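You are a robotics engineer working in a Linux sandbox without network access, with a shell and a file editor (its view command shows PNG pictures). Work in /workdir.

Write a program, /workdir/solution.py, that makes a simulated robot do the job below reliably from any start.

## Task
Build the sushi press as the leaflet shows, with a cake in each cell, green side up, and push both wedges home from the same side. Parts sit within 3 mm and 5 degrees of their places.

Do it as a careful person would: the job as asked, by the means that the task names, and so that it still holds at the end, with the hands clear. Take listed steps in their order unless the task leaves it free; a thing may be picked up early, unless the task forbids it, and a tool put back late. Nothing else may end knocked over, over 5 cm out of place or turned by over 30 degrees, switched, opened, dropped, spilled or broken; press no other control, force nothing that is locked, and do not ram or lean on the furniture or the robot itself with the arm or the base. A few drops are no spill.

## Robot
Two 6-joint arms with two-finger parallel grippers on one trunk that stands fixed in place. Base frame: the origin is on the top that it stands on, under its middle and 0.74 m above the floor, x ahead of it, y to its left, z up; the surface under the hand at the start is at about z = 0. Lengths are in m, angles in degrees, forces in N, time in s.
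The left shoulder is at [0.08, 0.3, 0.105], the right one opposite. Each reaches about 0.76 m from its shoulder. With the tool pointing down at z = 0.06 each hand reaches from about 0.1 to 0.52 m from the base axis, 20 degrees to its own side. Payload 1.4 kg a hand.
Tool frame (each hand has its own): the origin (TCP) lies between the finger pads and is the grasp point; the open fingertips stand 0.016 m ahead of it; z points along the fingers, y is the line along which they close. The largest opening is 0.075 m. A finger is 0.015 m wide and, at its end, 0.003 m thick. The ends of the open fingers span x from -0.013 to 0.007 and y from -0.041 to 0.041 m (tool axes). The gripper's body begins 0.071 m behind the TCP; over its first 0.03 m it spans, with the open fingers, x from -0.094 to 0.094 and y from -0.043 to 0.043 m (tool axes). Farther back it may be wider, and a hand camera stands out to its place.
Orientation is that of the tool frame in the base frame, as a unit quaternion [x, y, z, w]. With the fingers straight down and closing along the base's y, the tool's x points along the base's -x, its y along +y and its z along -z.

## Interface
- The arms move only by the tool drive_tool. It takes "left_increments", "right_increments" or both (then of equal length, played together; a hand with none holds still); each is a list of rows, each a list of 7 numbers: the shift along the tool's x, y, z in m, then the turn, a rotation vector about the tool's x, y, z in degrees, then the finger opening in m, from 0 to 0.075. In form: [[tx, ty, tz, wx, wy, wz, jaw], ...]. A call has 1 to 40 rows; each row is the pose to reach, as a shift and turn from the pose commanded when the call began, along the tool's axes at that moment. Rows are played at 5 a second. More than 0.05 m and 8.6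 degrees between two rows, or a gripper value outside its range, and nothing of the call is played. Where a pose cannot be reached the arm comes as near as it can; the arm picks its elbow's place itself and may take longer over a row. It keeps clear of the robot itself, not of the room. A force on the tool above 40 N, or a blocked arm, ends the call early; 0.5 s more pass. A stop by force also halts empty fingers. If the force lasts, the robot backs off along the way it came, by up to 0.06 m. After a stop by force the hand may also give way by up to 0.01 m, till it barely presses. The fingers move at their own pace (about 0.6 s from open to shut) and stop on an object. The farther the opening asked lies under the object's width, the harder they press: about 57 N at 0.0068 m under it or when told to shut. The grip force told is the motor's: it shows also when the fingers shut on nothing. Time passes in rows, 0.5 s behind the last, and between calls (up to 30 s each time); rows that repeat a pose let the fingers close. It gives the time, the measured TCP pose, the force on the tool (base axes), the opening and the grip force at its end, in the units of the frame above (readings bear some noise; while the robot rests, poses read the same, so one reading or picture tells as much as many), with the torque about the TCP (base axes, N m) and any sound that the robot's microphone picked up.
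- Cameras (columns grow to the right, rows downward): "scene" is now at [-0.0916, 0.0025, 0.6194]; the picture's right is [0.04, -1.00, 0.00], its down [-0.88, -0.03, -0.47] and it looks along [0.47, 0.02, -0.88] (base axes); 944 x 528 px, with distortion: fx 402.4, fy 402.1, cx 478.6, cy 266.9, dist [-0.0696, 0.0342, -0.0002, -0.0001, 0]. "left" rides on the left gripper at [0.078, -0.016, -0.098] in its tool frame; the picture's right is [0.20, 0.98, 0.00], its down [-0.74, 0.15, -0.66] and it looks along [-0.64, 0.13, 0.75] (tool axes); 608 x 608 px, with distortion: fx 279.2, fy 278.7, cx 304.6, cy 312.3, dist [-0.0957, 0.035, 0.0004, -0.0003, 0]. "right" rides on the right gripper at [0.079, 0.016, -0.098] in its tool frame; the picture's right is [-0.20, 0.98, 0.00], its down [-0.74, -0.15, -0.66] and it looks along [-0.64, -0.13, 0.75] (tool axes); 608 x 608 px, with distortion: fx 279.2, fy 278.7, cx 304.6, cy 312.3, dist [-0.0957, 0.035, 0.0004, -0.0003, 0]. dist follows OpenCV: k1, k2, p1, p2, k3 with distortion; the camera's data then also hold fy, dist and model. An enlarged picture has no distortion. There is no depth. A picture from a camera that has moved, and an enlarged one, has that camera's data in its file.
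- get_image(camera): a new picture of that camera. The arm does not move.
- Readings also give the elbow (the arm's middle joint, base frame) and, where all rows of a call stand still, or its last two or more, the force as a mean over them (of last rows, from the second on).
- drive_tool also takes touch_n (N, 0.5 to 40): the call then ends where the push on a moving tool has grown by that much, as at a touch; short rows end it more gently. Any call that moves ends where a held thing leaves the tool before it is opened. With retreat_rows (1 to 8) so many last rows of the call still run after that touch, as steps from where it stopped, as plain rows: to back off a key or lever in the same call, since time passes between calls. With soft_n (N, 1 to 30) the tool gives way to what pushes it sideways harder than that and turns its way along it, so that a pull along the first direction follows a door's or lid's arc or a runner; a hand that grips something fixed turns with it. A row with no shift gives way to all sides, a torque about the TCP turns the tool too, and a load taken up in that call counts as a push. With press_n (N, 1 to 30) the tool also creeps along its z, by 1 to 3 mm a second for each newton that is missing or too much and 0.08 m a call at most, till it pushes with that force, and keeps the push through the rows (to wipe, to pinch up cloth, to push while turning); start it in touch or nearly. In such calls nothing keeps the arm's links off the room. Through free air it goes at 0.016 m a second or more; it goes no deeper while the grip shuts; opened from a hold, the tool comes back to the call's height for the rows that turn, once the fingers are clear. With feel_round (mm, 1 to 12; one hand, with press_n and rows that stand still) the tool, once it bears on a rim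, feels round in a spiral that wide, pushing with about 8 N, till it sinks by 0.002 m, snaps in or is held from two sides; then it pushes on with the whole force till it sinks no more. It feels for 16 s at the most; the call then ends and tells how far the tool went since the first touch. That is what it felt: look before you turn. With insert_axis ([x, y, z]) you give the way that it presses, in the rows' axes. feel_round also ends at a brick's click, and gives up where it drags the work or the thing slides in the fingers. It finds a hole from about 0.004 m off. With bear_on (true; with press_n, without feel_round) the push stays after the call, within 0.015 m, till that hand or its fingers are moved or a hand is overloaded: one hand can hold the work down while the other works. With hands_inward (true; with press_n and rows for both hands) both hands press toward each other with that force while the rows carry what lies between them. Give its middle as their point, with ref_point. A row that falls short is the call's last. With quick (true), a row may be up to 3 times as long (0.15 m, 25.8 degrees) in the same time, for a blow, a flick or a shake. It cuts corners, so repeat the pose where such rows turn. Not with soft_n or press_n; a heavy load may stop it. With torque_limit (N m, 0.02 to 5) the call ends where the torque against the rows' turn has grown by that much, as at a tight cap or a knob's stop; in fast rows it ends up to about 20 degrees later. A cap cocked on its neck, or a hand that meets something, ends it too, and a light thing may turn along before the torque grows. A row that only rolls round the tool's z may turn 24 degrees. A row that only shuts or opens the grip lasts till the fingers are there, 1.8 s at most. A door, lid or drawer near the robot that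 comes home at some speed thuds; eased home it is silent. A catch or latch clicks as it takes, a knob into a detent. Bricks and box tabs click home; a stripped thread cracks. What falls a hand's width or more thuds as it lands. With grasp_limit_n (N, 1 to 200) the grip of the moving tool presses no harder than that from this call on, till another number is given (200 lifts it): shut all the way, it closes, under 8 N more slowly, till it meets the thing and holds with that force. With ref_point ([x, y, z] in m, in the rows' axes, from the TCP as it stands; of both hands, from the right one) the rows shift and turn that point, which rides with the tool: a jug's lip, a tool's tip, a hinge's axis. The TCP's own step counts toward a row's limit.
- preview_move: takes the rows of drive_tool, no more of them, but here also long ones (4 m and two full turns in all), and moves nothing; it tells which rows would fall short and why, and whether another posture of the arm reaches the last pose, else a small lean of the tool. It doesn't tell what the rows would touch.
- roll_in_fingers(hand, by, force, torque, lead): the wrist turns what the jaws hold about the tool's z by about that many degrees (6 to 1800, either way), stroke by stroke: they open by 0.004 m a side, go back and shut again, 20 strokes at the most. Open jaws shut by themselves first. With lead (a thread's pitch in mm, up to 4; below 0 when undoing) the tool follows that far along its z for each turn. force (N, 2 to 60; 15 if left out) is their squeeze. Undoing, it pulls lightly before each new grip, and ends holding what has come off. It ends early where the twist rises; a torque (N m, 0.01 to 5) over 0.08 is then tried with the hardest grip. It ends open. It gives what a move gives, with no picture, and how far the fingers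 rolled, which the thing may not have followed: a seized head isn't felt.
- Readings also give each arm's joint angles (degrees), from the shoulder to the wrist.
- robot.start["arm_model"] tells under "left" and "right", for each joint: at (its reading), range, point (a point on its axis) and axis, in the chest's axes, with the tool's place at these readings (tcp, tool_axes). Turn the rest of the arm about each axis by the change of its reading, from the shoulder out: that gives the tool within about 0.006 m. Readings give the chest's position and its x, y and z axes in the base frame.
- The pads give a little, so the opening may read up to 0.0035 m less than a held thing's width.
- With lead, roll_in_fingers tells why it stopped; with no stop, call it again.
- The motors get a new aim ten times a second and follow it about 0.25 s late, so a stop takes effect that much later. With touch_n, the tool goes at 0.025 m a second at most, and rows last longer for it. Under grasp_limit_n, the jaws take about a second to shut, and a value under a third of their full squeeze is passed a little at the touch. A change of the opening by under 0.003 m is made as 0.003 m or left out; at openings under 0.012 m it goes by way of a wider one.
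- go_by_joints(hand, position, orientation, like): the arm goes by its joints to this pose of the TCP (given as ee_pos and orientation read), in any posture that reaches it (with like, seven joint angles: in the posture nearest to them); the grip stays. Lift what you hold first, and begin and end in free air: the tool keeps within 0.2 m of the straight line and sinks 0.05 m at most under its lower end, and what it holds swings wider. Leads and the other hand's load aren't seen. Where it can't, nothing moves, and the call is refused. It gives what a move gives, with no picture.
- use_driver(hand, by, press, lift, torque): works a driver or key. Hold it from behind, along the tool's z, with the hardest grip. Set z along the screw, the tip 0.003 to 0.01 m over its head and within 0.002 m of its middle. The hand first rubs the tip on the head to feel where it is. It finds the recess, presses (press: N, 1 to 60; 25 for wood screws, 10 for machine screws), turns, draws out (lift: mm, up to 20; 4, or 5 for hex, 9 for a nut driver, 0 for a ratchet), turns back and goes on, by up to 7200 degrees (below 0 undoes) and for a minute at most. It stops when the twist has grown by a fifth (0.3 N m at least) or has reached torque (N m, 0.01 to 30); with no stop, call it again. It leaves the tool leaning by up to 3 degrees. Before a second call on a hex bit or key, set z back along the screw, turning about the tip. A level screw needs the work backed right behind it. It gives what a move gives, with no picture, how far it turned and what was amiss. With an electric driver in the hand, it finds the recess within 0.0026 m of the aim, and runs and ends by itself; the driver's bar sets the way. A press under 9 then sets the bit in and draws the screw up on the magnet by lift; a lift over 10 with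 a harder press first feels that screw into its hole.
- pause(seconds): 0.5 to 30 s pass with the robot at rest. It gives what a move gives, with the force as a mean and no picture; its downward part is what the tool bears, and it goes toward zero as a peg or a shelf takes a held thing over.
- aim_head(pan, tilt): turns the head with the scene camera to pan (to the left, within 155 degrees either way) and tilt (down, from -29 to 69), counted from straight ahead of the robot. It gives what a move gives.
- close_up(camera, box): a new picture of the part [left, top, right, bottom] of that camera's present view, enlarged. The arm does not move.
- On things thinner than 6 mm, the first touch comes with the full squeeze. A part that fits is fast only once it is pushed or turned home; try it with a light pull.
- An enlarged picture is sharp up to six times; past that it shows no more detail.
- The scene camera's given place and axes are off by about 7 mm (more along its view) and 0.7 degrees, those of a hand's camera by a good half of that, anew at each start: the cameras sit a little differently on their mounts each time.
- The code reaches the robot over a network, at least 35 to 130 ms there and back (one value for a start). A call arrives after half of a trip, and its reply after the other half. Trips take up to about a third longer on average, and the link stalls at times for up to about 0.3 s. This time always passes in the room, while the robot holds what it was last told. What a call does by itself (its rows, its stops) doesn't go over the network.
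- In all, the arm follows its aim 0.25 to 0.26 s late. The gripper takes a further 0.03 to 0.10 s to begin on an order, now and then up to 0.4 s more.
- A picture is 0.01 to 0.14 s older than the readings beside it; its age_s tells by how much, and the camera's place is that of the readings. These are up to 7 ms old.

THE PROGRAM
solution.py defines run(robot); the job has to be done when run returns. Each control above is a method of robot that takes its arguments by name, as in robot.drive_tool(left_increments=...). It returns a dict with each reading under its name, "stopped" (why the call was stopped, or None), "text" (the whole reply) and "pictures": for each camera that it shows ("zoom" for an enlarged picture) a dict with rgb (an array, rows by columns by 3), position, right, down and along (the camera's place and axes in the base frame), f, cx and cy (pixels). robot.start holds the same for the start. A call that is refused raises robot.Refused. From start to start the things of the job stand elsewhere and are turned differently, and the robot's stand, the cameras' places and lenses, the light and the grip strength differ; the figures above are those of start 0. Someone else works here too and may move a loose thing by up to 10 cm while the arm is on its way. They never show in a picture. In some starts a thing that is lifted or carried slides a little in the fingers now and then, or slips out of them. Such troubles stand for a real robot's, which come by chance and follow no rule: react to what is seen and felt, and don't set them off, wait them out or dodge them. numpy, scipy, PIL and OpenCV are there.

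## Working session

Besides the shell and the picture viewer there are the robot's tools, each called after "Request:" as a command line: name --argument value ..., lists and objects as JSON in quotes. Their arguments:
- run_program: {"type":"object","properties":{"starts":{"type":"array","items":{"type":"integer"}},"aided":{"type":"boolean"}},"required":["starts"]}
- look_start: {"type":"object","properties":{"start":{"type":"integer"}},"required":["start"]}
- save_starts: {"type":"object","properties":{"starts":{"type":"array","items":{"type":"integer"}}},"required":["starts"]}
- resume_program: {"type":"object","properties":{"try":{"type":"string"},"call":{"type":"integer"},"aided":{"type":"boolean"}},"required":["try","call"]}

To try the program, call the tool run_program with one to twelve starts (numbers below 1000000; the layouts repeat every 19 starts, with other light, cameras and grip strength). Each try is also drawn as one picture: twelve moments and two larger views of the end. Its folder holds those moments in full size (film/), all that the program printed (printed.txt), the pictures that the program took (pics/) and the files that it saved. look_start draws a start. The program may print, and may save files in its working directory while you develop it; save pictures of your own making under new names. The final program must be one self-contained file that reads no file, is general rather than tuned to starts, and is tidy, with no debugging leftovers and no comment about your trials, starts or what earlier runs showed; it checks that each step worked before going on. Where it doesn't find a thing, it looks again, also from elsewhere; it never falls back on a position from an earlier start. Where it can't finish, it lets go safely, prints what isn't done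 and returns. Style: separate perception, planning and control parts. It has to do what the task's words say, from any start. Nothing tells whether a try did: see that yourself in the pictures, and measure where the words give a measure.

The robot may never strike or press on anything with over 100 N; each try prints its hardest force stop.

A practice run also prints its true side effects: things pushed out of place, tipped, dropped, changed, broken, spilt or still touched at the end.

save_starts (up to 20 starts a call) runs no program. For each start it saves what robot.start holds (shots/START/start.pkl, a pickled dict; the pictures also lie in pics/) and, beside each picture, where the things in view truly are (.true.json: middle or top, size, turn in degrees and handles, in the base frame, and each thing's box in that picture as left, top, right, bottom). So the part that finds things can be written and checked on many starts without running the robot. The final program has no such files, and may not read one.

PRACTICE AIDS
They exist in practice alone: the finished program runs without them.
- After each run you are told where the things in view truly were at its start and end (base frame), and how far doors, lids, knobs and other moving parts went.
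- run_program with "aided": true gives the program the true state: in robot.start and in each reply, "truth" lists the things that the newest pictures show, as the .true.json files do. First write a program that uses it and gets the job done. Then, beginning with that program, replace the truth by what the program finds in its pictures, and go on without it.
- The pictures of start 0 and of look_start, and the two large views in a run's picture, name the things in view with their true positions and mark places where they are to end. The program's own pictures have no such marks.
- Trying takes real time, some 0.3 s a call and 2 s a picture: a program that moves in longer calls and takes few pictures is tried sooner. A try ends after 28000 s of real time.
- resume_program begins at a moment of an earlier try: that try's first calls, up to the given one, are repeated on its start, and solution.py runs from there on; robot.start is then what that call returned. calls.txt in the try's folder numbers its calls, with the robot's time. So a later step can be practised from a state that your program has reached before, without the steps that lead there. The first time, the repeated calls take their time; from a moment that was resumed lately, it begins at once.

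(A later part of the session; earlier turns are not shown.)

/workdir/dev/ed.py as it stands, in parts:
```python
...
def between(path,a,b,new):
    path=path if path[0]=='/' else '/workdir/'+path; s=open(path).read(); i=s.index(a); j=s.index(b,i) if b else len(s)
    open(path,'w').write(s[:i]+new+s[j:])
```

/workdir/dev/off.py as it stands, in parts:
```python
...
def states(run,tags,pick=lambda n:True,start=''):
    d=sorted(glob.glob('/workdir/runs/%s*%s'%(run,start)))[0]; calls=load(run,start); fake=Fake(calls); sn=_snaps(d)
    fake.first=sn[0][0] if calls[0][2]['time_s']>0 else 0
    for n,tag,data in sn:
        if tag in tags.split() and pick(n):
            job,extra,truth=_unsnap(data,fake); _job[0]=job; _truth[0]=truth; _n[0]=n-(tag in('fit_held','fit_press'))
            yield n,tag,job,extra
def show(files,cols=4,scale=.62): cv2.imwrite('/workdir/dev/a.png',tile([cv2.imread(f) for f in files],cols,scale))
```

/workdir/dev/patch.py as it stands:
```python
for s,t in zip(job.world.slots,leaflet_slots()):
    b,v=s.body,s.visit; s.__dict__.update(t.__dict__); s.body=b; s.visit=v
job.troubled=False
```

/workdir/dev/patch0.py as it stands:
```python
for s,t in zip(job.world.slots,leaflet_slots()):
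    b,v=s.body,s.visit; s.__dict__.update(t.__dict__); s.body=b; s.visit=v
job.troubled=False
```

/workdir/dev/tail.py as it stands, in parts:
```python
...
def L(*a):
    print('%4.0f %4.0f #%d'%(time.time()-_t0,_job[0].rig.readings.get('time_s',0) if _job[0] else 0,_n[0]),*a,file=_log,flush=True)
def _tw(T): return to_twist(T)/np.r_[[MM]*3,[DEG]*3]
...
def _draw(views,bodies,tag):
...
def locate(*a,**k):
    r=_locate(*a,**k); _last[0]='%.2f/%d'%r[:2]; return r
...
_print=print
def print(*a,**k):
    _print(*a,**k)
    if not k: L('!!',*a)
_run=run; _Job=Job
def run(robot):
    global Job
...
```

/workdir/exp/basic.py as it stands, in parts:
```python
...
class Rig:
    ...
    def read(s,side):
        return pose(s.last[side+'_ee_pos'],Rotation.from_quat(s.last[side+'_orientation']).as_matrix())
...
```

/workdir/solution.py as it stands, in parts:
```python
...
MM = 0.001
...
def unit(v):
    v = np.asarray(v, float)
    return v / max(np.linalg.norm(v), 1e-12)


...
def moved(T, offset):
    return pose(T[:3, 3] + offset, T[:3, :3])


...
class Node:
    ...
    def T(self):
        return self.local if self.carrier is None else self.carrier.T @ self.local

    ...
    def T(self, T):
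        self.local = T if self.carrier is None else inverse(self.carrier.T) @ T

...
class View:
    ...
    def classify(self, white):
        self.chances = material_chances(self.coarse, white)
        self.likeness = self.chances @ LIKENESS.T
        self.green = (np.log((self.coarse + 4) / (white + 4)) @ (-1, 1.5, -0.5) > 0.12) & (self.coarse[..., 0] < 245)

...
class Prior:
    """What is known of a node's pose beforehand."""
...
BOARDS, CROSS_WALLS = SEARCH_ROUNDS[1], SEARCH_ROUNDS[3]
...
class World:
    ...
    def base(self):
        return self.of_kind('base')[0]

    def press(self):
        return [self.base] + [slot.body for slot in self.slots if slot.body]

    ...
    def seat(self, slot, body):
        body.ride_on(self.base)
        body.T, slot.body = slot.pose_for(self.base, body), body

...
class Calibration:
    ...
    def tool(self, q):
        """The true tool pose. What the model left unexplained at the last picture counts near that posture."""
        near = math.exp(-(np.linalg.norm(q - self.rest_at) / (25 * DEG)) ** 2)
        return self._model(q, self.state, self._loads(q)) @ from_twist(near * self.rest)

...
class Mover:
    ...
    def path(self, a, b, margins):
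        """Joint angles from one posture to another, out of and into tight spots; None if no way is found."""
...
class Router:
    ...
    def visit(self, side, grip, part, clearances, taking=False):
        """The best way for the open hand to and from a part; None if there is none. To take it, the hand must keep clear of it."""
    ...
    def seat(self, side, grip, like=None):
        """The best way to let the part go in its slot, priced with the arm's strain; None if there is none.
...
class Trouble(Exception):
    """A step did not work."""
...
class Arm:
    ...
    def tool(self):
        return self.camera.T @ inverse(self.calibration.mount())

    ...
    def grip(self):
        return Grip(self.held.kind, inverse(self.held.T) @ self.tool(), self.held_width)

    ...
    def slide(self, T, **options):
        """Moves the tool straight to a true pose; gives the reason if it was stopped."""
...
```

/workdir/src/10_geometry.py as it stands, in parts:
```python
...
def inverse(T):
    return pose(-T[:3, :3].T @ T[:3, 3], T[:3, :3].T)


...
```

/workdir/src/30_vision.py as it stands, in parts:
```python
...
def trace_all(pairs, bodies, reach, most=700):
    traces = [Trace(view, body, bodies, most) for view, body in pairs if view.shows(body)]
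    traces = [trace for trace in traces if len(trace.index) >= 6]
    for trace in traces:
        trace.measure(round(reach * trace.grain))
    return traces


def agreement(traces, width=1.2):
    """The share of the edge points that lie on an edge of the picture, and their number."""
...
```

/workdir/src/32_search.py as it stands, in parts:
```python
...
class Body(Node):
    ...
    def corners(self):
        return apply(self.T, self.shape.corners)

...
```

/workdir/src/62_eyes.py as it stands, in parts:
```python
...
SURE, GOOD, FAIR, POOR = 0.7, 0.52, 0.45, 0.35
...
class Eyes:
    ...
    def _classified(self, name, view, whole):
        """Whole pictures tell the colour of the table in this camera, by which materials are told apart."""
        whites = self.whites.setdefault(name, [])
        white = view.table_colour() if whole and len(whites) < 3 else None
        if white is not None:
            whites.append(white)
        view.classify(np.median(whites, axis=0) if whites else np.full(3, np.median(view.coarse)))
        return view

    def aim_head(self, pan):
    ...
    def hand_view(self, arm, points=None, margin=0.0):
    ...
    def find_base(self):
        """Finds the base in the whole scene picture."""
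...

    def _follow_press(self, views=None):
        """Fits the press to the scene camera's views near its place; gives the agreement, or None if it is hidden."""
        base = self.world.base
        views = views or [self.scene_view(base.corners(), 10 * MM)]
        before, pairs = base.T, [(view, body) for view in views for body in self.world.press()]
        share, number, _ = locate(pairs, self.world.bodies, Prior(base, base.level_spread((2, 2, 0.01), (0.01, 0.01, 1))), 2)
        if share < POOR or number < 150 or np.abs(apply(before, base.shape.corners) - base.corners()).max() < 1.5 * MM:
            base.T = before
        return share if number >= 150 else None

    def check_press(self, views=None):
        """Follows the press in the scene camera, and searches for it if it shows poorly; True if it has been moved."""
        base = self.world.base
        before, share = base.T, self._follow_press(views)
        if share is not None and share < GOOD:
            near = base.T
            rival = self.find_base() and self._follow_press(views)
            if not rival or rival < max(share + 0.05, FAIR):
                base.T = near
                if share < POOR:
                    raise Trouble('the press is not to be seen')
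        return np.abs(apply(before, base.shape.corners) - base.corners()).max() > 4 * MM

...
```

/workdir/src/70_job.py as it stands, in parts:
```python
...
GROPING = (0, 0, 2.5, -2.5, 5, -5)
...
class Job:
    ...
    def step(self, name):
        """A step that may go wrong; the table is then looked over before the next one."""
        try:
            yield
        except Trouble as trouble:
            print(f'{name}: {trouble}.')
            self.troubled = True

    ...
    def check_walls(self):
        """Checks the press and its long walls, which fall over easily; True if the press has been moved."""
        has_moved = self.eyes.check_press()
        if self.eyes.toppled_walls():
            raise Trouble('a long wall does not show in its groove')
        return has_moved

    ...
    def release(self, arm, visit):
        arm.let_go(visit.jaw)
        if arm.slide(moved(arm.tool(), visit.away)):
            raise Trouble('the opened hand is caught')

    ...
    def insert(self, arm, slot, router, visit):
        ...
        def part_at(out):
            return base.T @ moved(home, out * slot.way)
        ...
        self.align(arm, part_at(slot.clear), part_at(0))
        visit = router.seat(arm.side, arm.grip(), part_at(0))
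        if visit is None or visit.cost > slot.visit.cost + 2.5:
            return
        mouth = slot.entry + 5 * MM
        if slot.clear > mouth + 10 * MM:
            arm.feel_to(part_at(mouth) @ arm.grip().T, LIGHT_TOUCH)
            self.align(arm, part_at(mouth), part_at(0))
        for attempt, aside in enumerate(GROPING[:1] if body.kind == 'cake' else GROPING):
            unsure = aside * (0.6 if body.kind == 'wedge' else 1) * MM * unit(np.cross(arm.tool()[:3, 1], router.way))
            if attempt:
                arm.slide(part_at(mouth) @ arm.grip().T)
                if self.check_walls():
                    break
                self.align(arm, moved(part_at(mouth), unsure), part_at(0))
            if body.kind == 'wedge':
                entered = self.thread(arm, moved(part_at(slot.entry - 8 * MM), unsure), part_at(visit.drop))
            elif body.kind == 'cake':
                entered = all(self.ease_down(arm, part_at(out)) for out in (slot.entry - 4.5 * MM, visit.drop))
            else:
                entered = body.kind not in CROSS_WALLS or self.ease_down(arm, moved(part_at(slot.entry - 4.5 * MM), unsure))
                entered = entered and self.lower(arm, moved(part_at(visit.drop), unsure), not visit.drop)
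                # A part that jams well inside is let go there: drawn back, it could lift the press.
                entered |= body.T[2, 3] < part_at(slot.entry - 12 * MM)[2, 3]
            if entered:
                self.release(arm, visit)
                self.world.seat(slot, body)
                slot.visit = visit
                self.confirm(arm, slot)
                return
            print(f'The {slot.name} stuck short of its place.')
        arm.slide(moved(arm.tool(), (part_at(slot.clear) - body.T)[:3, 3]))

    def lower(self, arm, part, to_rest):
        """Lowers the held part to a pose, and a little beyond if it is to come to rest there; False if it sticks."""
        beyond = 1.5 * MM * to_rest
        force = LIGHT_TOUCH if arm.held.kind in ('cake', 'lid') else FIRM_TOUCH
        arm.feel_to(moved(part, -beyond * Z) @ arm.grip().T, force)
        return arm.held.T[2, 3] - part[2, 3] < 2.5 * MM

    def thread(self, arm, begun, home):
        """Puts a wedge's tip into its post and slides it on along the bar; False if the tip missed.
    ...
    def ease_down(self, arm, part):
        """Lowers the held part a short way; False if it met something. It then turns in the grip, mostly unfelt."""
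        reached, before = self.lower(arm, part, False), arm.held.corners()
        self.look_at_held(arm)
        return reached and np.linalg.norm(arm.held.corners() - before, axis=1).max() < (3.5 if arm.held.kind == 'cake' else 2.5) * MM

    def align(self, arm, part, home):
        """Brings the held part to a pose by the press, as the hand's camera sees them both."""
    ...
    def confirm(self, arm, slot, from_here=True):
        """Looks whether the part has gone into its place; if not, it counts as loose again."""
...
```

```bash
cd /workdir && cat dev/q.py dev/q2.py dev/off.py; cat dev/ed.py; cat mk.sh
```

```text
exec(open('/workdir/dev/off.py').read())
import sys,re
_log=open('/dev/null','w')
for spec in sys.argv[1:]:
  run,st=spec.split(':'); d=sorted(glob.glob('/workdir/runs/%s*%s'%(run,st)))[0]
  old={int(m.group(1)):m.group(2) for m in re.finditer(r'#(\d+) +held (.*?) w ',open(d+'/dev.txt').read())}
  first=True; at=None; cnt=0
  for n,tag,job,extra in states(run,'fit_held pick',start=st):
    if tag=='pick': first=True; continue
    arm=extra[0]; b=arm.held
    if b.kind=='cake': continue
    if not first and at is not None: arm.held_at=at
    try: view=job.eyes.hand_view(arm)
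    except AssertionError: continue
    T0=arm.camera.T@arm.held_at
    r=job.eyes.fit_held(arm,view,first=first); P=inverse(arm.tool()@PAD); mv=_tw(P@b.T@inverse(P@T0)); cnt+=1
    if b.kind=='bar' and not first: arm.held_at=b.local
    o=np.array(re.search(r'\[(.*)\]',old.get(n,'[0]')).group(1).split(),float)
    if os.environ.get("ALL") and 130<n<165 or not os.environ.get("ALL") and not r or (not first and (np.abs(mv[[1,3,5]]).max()>.8 or np.abs(mv).max()>1.3 or np.abs(o).max()>1.3)): _print(spec,n,b.kind,'first' if first else '',r,_last[0],mv,'| old',old.get(n))
    at=arm.held_at; first=False
  _print(spec,cnt)
exec(open('/workdir/dev/off.py').read())
_log=open('/dev/null','w')
at=None
for n,tag,job,extra in states('048','fit_held',lambda n:n in(143,150),start='34'):
    arm=extra[0]; b=arm.held; view=job.eyes.hand_view(arm)
    _print(n,'snap local vs held_at',_tw(inverse(arm.held_at)@b.local), None if at is None else _tw(inverse(at)@b.local))
    if at is not None: arm.held_at=at
    taken=arm.camera.T@arm.held_at; pads=inverse(taken)@arm.tool()@PAD
    for off in (1,.4):
      for sh,tu in (((0.7, 1.2 * off, 0.7), (off, 1, off)), ((6, 1.5 * off, 6), (1.5 * off, 10, 1.5 * off))):
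        p=Prior(b,spread(sh,tu,pads),taken); b.T=taken
        t=trace_all([(view,b)],job.world.bodies,3); _print('  at mean',agreement(t),len(list(proposals([(view,b)],job.world.bodies,p,4))),[_tw(inverse(taken)@T).round(1).tolist() for T in proposals([(view,b)],job.world.bodies,p,4)][:2]); b.T=taken
        _print(off,locate([(view,b)],job.world.bodies,p,4)[:2],p.cost(),_tw(inverse(taken)@b.T))
    job.eyes.fit_held(arm,view,first=True); at=arm.held_at
# offline access to the snapshots of a run with the present code
import sys,os,glob,pickle; sys.path.insert(0,'/workdir')
os.environ['REPLAY']='1'; os.makedirs('/tmp/off',exist_ok=True); os.system('rm -rf /tmp/off/ov'); os.chdir('/tmp/off')
for f in sorted(glob.glob('/workdir/src/*.py'))+['/workdir/dev/tail.py']: exec(compile(open(f).read(),f,'exec'))
from dev.pics import *; from dev.tile import tile
_SNAP[0]=False; _log=sys.stdout
class Fake:
    def __init__(s,calls): s.calls=calls
    def close_up(s,**kw):
        _n[0]+=1; c=s.calls[_n[0]-s.first]; assert c[0]=='close_up',c[0]
        _truth[0]=c[2].get('truth') or _truth[0]
        return dict(c[2],pictures={'zoom':pic(c)})
    class Refused(Exception): pass
def states(run,tags,pick=lambda n:True,start=''):
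    d=sorted(glob.glob('/workdir/runs/%s*%s'%(run,start)))[0]; calls=load(run,start); fake=Fake(calls); sn=_snaps(d)
    fake.first=sn[0][0] if calls[0][2]['time_s']>0 else 0
    for n,tag,data in sn:
        if tag in tags.split() and pick(n):
            job,extra,truth=_unsnap(data,fake); _job[0]=job; _truth[0]=truth; _n[0]=n-(tag in('fit_held','fit_press'))
            yield n,tag,job,extra
def show(files,cols=4,scale=.62): cv2.imwrite('/workdir/dev/a.png',tile([cv2.imread(f) for f in files],cols,scale))
def sub(path,*pairs):
    path=path if path[0]=='/' else '/workdir/'+path; s=open(path).read()
    for a,b in zip(pairs[::2],pairs[1::2]):
        assert s.count(a)==1,(path,s.count(a),a)
        s=s.replace(a,b)
    open(path,'w').write(s)
def between(path,a,b,new):
    path=path if path[0]=='/' else '/workdir/'+path; s=open(path).read(); i=s.index(a); j=s.index(b,i) if b else len(s)
    open(path,'w').write(s[:i]+new+s[j:])
#!/bin/bash
cat "$@" > /workdir/solution.py
```

```bash
cd /workdir && awk '{n=substr($3,2)+0} n>=138 && n<=162' runs/048_start34/dev.txt | cut -c1-170; python3 dev/q2.py 2>&1 | cut -c1-200 | tail -22
```

```text
 444  295 #138       drive left 4 [ 8.7 -0.1 19. ] {'touch_n': 5.0} F [-0.9  0.2 -0.1] w 28.3   
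 444  296 #138     feel_to left 0.4 [-0.4 -0.2 -0.1] 0.3 deg
 444  296 #139       drive left 2 [1.6 0.  3.7] {'touch_n': 5.0} F [1.1 1.5 0.9] w 28.3   
 444  298 #139     feel_to left 0.4 [ 0.3 -0.2 -0.2] 0.3 deg
 445  300 #141     shut {'grasp_limit_n': 40.0} w 9.1 N 36.8
 447  301 #143     held True 0.89/77 moved [-0.5  0.3 -0.5  1.1  0.  -0. ] w 9.1 err [ 4.  -8.1  1.8] yaw 2/2 tilt 7/7
 449  301 #144     check False 0.72/1513 [0. 0. 0. 0. 0. 0.]
 450  301 #145 PUT left w10 tilt 30 cam-low jaw 20 g0.0 c2.3 drop 0.004 at [323.5  38.9  75.7]
 457  310 #150     held True 0.87/71 moved [-0.   0.   0.1 -0.2 -0.1  0.2] w 9.1 err [ 1.9 -6.5 -0.7] yaw -1/0 tilt 0/0
 458  310 #150     press left True 0.72/670 cam moved [ 1.7 -0.1 -1.9  0.1 -0.6 -0.1] mount [-1.9  1.8 -1.5] sd [0.5 0.7 0.8]
 458  310 #151       drive left 2 [-1.4 -0.3  1.4] {'touch_n': 8.0} F [-1.5 -0.5 -0.6] w 9.1   
 458  312 #151     feel_to left 1.8 [-1.5  0.4  0.9] 0.2 deg
 459  312 #152       drive left 2 [-0.1 -0.   0.2] {'touch_n': 8.0} F [-1.4  1.2 -0.2] w 9.1   
 459  313 #152     feel_to left 1.7 [-1.4  0.4  0.9] 0.2 deg
 460  313 #153     held True 0.85/75 moved [ 0.  -0.  -0.  -0.1  0.   0. ] w 9.1 err [ 1.2 -6.3 -0.5] yaw -1/0 tilt 0/0
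 461  313 #153     press left True 0.71/663 cam moved [ 0.  -0.2 -0.9  0.  -0.2  0. ] mount [-1.8  1.8 -1.7] sd [0.5 0.7 0.7]
 462  313 #154       drive left 2 [-0.8  0.5  0.7] {'touch_n': 8.0} F [ 0.2 -1.1  0.3] w 9.1   
 462  314 #154     feel_to left 1.4 [-1.4  0.4  0. ] 0.3 deg
 463  314 #155     held True 0.87/77 moved [ 0.  0.  0.  0. -0.  0.] w 9.1 err [-0.2 -7.3 -0.1] yaw -1/0 tilt 0/0
 464  314 #155     press left True 0.72/651 cam moved [ 0.1 -0.2  0.1  0.  -0.1 -0. ] mount [-1.8  1.8 -1.7] sd [0.5 0.7 0.7]
 465  314 #156       drive left 2 [-0.3  0.  -0.2] {'touch_n': 8.0} F [-1.2  2.5 -1.6] w 9.1   
 465  316 #156     feel_to left 0.9 [-0.8 -0.2 -0.3] 0.3 deg
 466  316 #157       drive left 4 [11.1  0.3 18.5] {'touch_n': 5.0} F [-0.8  1.  -1.1] w 9.1   
 466  318 #157     feel_to left 1.7 [-1.2  1.   0.4] 0.4 deg
 467  318 #158     held True 0.78/70 moved [ 0.  -0.  -0.1 -0.1 -0.1 -0.1] w 9.1 err [ 0.  -7.3  0.4] yaw -0/1 tilt 0/1
 467  318 #158     press left True 0.69/418 cam moved [-1.1  0.2 -0.3 -0.   0.2  0. ] mount [-1.8  1.9 -1.8] sd [0.5 0.7 0.7]
 468  318 #159       drive left 2 [-0.   0.6  0.6] {'touch_n': 8.0} F [ 1.  -2.6  0.4] w 9.1   
 468  319 #159     feel_to left 1.6 [-0.8  0.9 -1. ] 0.1 deg
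 468  319 #160       drive left 2 [-0.1 -0.1 -0.1] {'touch_n': 8.0} F [ 1.3 -1.6  0.3] w 9.1   
 468  320 #160     feel_to left 1.6 [-0.9  0.9 -1. ] 0.1 deg
 469  320 #161       drive left 3 [4.8 0.  8.1] {'touch_n': 8.0} F [ 0.1 -1.4  1. ] w 9.1   
 469  322 #161     feel_to left 1.6 [-0.6  1.3  0.8] 0.1 deg
 471  322 #162     held True 0.73/60 moved [ 0.  -0.1  0.1 -0.3 -0.  -0.1] w 9.1 err [-0.3 -7.4  0.2] yaw -0/0 tilt 0/0
143 snap local vs held_at [0. 0. 0. 0. 0. 0.] None
  at mean (0.5335463629169444, 76) 4 [[0.3, -0.7, 0.6, -1.2, -0.2, -0.4], [0.6, -0.8, -0.2, -0.7, -0.7, -0.5]]
1 (0.8889675829908394, 77) 2.285925242191497 [ 0.2 -0.8  0.7 -1.   0.  -0.5]
  at mean (0.5335463629169444, 76) 4 [[1.3, -1.1, 2.1, -0.8, -2.6, -1.0], [2.4, -0.7, -0.9, -0.2, -2.2, -0.9]]
1 (0.8934250568533312, 76) 0.6414717948301188 [ 0.  -0.8  0.6 -1.   0.2 -0.5]
  at mean (0.5335463629169444, 76) 4 [[-0.5, -0.7, 0.6, -0.7, 0.4, -0.4], [0.2, -0.6, -0.9, -0.2, 0.5, -0.3]]
0.4 (0.842913639569916, 76) 4.0114664425668405 [ 0.1 -0.7  0.8 -0.5 -0.  -0.4]
  at mean (0.5335463629169444, 76) 4 [[-2.4, -0.8, 1.2, -0.7, 1.6, -0.1], [1.9, -0.8, 0.1, -1.0, 0.1, -0.8]]
0.4 (0.8789508152159726, 76) 1.8496358214633526 [-0.5 -0.8  1.2 -0.7  0.  -0.5]
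150 snap local vs held_at [ 0.2 -0.8  0.7 -1.   0.  -0.5] [0. 0. 0. 0. 0. 0.]
  at mean (0.1358680452717046, 73) 4 [[-0.1, -0.1, 0.3, -0.1, -0.2, -0.3], [-0.6, 0.4, -1.7, 0.8, 0.8, 0.3]]
1 (0.1426376554449043, 71) 0.050359110481193556 [ 0.   0.1  0.   0.   0.  -0.1]
  at mean (0.1358680452717046, 73) 4 [[-0.4, -0.4, 2.1, 0.4, -1.9, -0.6], [1.1, 0.1, -0.6, 1.6, -3.0, -0.6]]
1 (0.1442456497987188, 69) 0.023937412103429125 [ 0.2  0.1 -0.3 -0.   0.3 -0.1]
  at mean (0.1358680452717046, 73) 1 [[0.0, 0.2, -0.6, -0.2, 0.7, 0.0]]
0.4 (0.14222848258959872, 71) 0.11021102095155443 [-0.   0.1  0.   0.   0.1 -0. ]
  at mean (0.1358680452717046, 73) 4 [[0.3, 0.1, -0.2, 0.2, 0.3, -0.1], [-5.3, -0.8, 4.0, -0.2, 0.0, -0.3]]
0.4 (0.14356678231333372, 72) 0.07136674600360383 [ 0.   0.1 -0.2  0.   0.3 -0. ]
```

```bash
cd /workdir && cat > dev/q2.py <<'E'
exec(open('/workdir/dev/off.py').read())
_log=open('/dev/null','w')
for n,tag,job,extra in states('048','fit_held',lambda n:n in(143,150),start='34'):
    arm=extra[0]; b=arm.held; c0=arm.camera.T; view=job.eyes.hand_view(arm,b.corners(),.01)
    _print(n,_n[0],_tw(inverse(c0)@arm.camera.T),len(job.eyes.whites[arm.side]),agreement(trace_all([(view,b)],job.world.bodies,3)))
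    _draw([view],[b],'x')
show(sorted(glob.glob('/tmp/off/ov/*'))+sorted(glob.glob('/workdir/runs/048_start34/ov/150*held*')),3,.7)
E
python3 dev/q2.py 2>&1 | cut -c1-200 | tail
```

```text
143 143 [0. 0. 0. 0. 0. 0.] 2 (0.5335463629169436, 76)
150 150 [0. 0. 0. 0. 0. 0.] 2 (0.8373125148475041, 73)
```

View /workdir/dev/a.png

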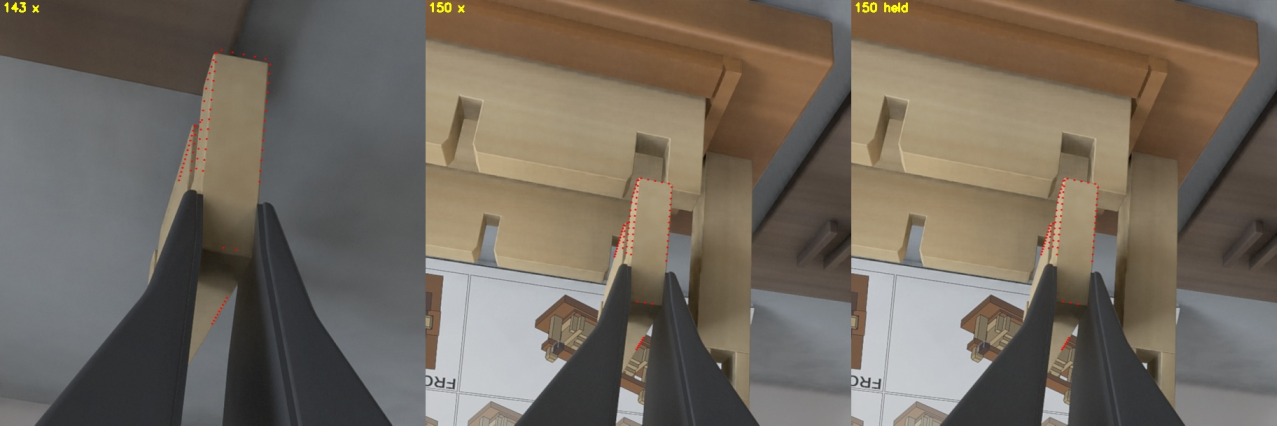

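```bash
cd /workdir && grep -n "def table_colour" -A22 src/30_vision.py; grep -n "def classify" -A32 src/30_vision.py; cat > dev/q2.py <<'E'
exec(open('/workdir/dev/off.py').read())
_log=open('/dev/null','w')
for n,tag,job,extra in states('048','fit_held',lambda n:n in(150,),start='34'):
    arm=extra[0]; b=arm.held; view=job.eyes.hand_view(arm)
    _print({k:np.round(v,3).tolist() for k,v in job.eyes.whites.items()})
E
python3 dev/q2.py 2>&1 | cut -c1-600 | tail
```

```text
88:    def table_colour(self):
89-        """The colour of the table: the least warm of the larger areas in front of the robot. None if too little shows."""
90-        rows, columns = np.indices(self.coarse.shape[:2])
91-        spots = self.on_level(2 * np.stack([columns, rows], -1), 0.0)
92-        near = (np.abs(spots[..., 0] - 0.27) < 0.2) & (np.abs(spots[..., 1]) < 0.4) & ~self.covered([], 10 * MM)
93-        colours = self.coarse[near & (self.coarse[..., 1] > 50)]
94-        if len(colours) < 2000:
95-            return None
96-        warmth = np.log(colours[:, 0] / np.maximum(colours[:, 2], 1))
97-        return np.median(colours[warmth < np.percentile(warmth, 10) + 0.12], axis=0)
98-
99-    def classify(self, white):
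100-        self.chances = material_chances(self.coarse, white)
101-        self.likeness = self.chances @ LIKENESS.T
102-        self.green = (np.log((self.coarse + 4) / (white + 4)) @ (-1, 1.5, -0.5) > 0.12) & (self.coarse[..., 0] < 245)
103-
104-    def look_up(self, layers, pixels, which):
105-        columns = np.clip((pixels[..., 0] * 0.5 + 0.5).astype(int), 0, layers.shape[1] - 1)
106-        rows = np.clip((pixels[..., 1] * 0.5 + 0.5).astype(int), 0, layers.shape[0] - 1)
107-        return layers[rows, columns, which]
108-
109-    def covered(self, bodies, margin):
110-        """The coarse pixels that the robot or these bodies cover."""
99:    def classify(self, white):
100-        self.chances = material_chances(self.coarse, white)
101-        self.likeness = self.chances @ LIKENESS.T
102-        self.green = (np.log((self.coarse + 4) / (white + 4)) @ (-1, 1.5, -0.5) > 0.12) & (self.coarse[..., 0] < 245)
103-
104-    def look_up(self, layers, pixels, which):
105-        columns = np.clip((pixels[..., 0] * 0.5 + 0.5).astype(int), 0, layers.shape[1] - 1)
106-        rows = np.clip((pixels[..., 1] * 0.5 + 0.5).astype(int), 0, layers.shape[0] - 1)
107-        return layers[rows, columns, which]
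108-
109-    def covered(self, bodies, margin):
110-        """The coarse pixels that the robot or these bodies cover."""
111-        mask, back = np.zeros(self.coarse.shape[:2], np.uint8), inverse(self.camera.T)
112-        for node, grow in [(b, margin) for b in bodies] + [(s, margin + self.slack) for s in self.screens]:
113-            for solid in node.shape.solids:
114-                local = apply(back @ node.T, solid.corners)
115-                if local[:, 2].max() > NEAREST:
116-                    local = cut_at_camera(local)
117-                    outline = cv2.convexHull(np.clip(self.pixels(local) / 2, -2e4, 2e4).round().astype(np.int32))
118-                    cv2.fillConvexPoly(mask, outline, 1)
119-                    cv2.polylines(mask, [outline], True, 1, int(np.clip(grow * self.focal[0] / local[:, 2].mean(), 1, 100)))
120-        return mask > 0
121-
122-    def pixels(self, local):
123-        return local[..., :2] / np.maximum(local[..., 2:], 1e-3) * self.focal + self.middle
124-
125-    def project(self, points):
126-        return self.pixels(apply(inverse(self.camera.T), points))
127-
128-    def inside(self, pixels, border=3):
129-        return ((pixels > border) & (pixels < self.size - 1 - border)).all(-1)
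130-
131-    def shows(self, body):
{'scene': [[101.64800262451172, 101.83399963378906, 103.69200134277344]], 'left': [[106.60199737548828, 111.69000244140625, 116.97100067138672], [89.39299774169922, 92.49099731445312, 95.81099700927734], [135.48300170898438, 117.44300079345703, 88.81999969482422]], 'right': [[110.63999938964844, 112.14199829101562, 115.31800079345703], [101.45500183105469, 102.5530014038086, 104.79199981689453]]}
```

```bash
cd /workdir && python3 - <<'E'
import sys; sys.path.insert(0,'dev'); from ed import *
sub('src/62_eyes.py',
"""        view.classify(np.median(whites, axis=0) if whites else np.full(3, np.median(view.coarse)))
        return view
""",
"""        colours = np.array(whites or [np.full(3, np.median(view.coarse))])
        view.classify(np.median(colours / colours[:, 1:2], axis=0) * np.median(colours[:, 1]))
        return view
""",
"""    def _follow_press(self, views=None):
        \"\"\"Fits the press to the scene camera's views near its place; gives the agreement, or None if it is hidden.\"\"\"
""",
"""    def _follow_press(self, views, parts):
        \"\"\"Fits the press near its place by some parts of it; gives the agreement, or None if they are hidden.\"\"\"
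""",
"for view in views for body in self.world.press()]\n        share, number, _ = locate(pairs, self.world.bodies, Prior(base, base.level_spread",
"for view in views for body in parts]\n        share, number, _ = locate(pairs, self.world.bodies, Prior(base, base.level_spread",
"""        base = self.world.base
        before, share = base.T, self._follow_press(views)
""",
"""        base, press = self.world.base, self.world.press()
        before, share = base.T, self._follow_press(views, press)
""",
"self.find_base() and self._follow_press(views)","self.find_base() and self._follow_press(views, press)",
"""                if share < POOR:
                    raise Trouble('the press is not to be seen')""",
"""                if share < POOR and (self._follow_press(views, [base]) or 0) < GOOD:
                    raise Trouble('the press is not to be seen')""")
between('src/70_job.py',"        for attempt, aside in enumerate(GROPING[:1]","    def lower(",
'''        for attempt, aside in enumerate(GROPING[:1] if body.kind == 'cake' else GROPING):
            aside = aside * (0.6 if body.kind == 'wedge' else 1) * MM * unit(np.cross(arm.tool()[:3, 1], router.way))
            if attempt:
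                arm.slide(part_at(mouth) @ arm.grip().T)
                if self.check_walls():
                    break
                self.align(arm, moved(part_at(mouth), aside), part_at(0))
            if self.enter(arm, slot, part_at, visit.drop, aside):
                self.release(arm, visit)
                self.world.seat(slot, body)
                slot.visit = visit
                self.confirm(arm, slot)
                return
            print(f'The {slot.name} stuck short of its place.')
        arm.slide(moved(arm.tool(), (part_at(slot.clear) - body.T)[:3, 3]))

    def enter(self, arm, slot, part_at, drop, aside):
        """Moves the held part from the mouth of its slot to where it is let go; False if it missed.

        A part that jams well inside is let go there: drawn back, it could lift its neighbours.
        """
        if slot.kind == 'wedge':
            return self.thread(arm, moved(part_at(slot.entry - 8 * MM), aside), part_at(drop))
        begun = moved(part_at(slot.entry - 4.5 * MM), aside)
        if slot.kind == 'cake':
            return self.ease_down(arm, begun) and self.ease_down(arm, part_at(drop))
        if slot.kind in CROSS_WALLS and not self.ease_down(arm, begun):
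            return False
        return self.lower(arm, moved(part_at(drop), aside), not drop) or arm.held.T[2, 3] < begun[2, 3] - 2.5 * MM

''')
sub('src/70_job.py',
"""        \"\"\"A step that may go wrong; the table is then looked over before the next one.\"\"\"
        try:
            yield
        except Trouble as trouble:""",
"""        \"\"\"A step that may go wrong, for whatever reason; the table is then looked over before the next one.\"\"\"
        try:
            yield
        except Exception as trouble:""")
sub('dev/tail.py',"""    if not k: L('!!',*a)
""","""    if not k: L('!!',*a)
    if sys.exc_info()[0] not in (None,Trouble): _print('UNEXPECTED',traceback.format_exc()[-900:]); L('!! UNEXPECTED',traceback.format_exc()[-900:])
""")
E
sed -i 's/try: view=job.eyes.hand_view(arm)/try: view=job.eyes.hand_view(arm,b.corners(),.01)/' dev/q.py
python3 dev/q.py 048:34 048:20 2>&1 | cut -c1-190 | tail -20; cp dev/patch0.py dev/patch.py; ./mk.sh src/*.py dev/tail.py; python3 -m pyflakes solution.py 2>/dev/null | head
```

```text
048:34 41
048:20 44
```

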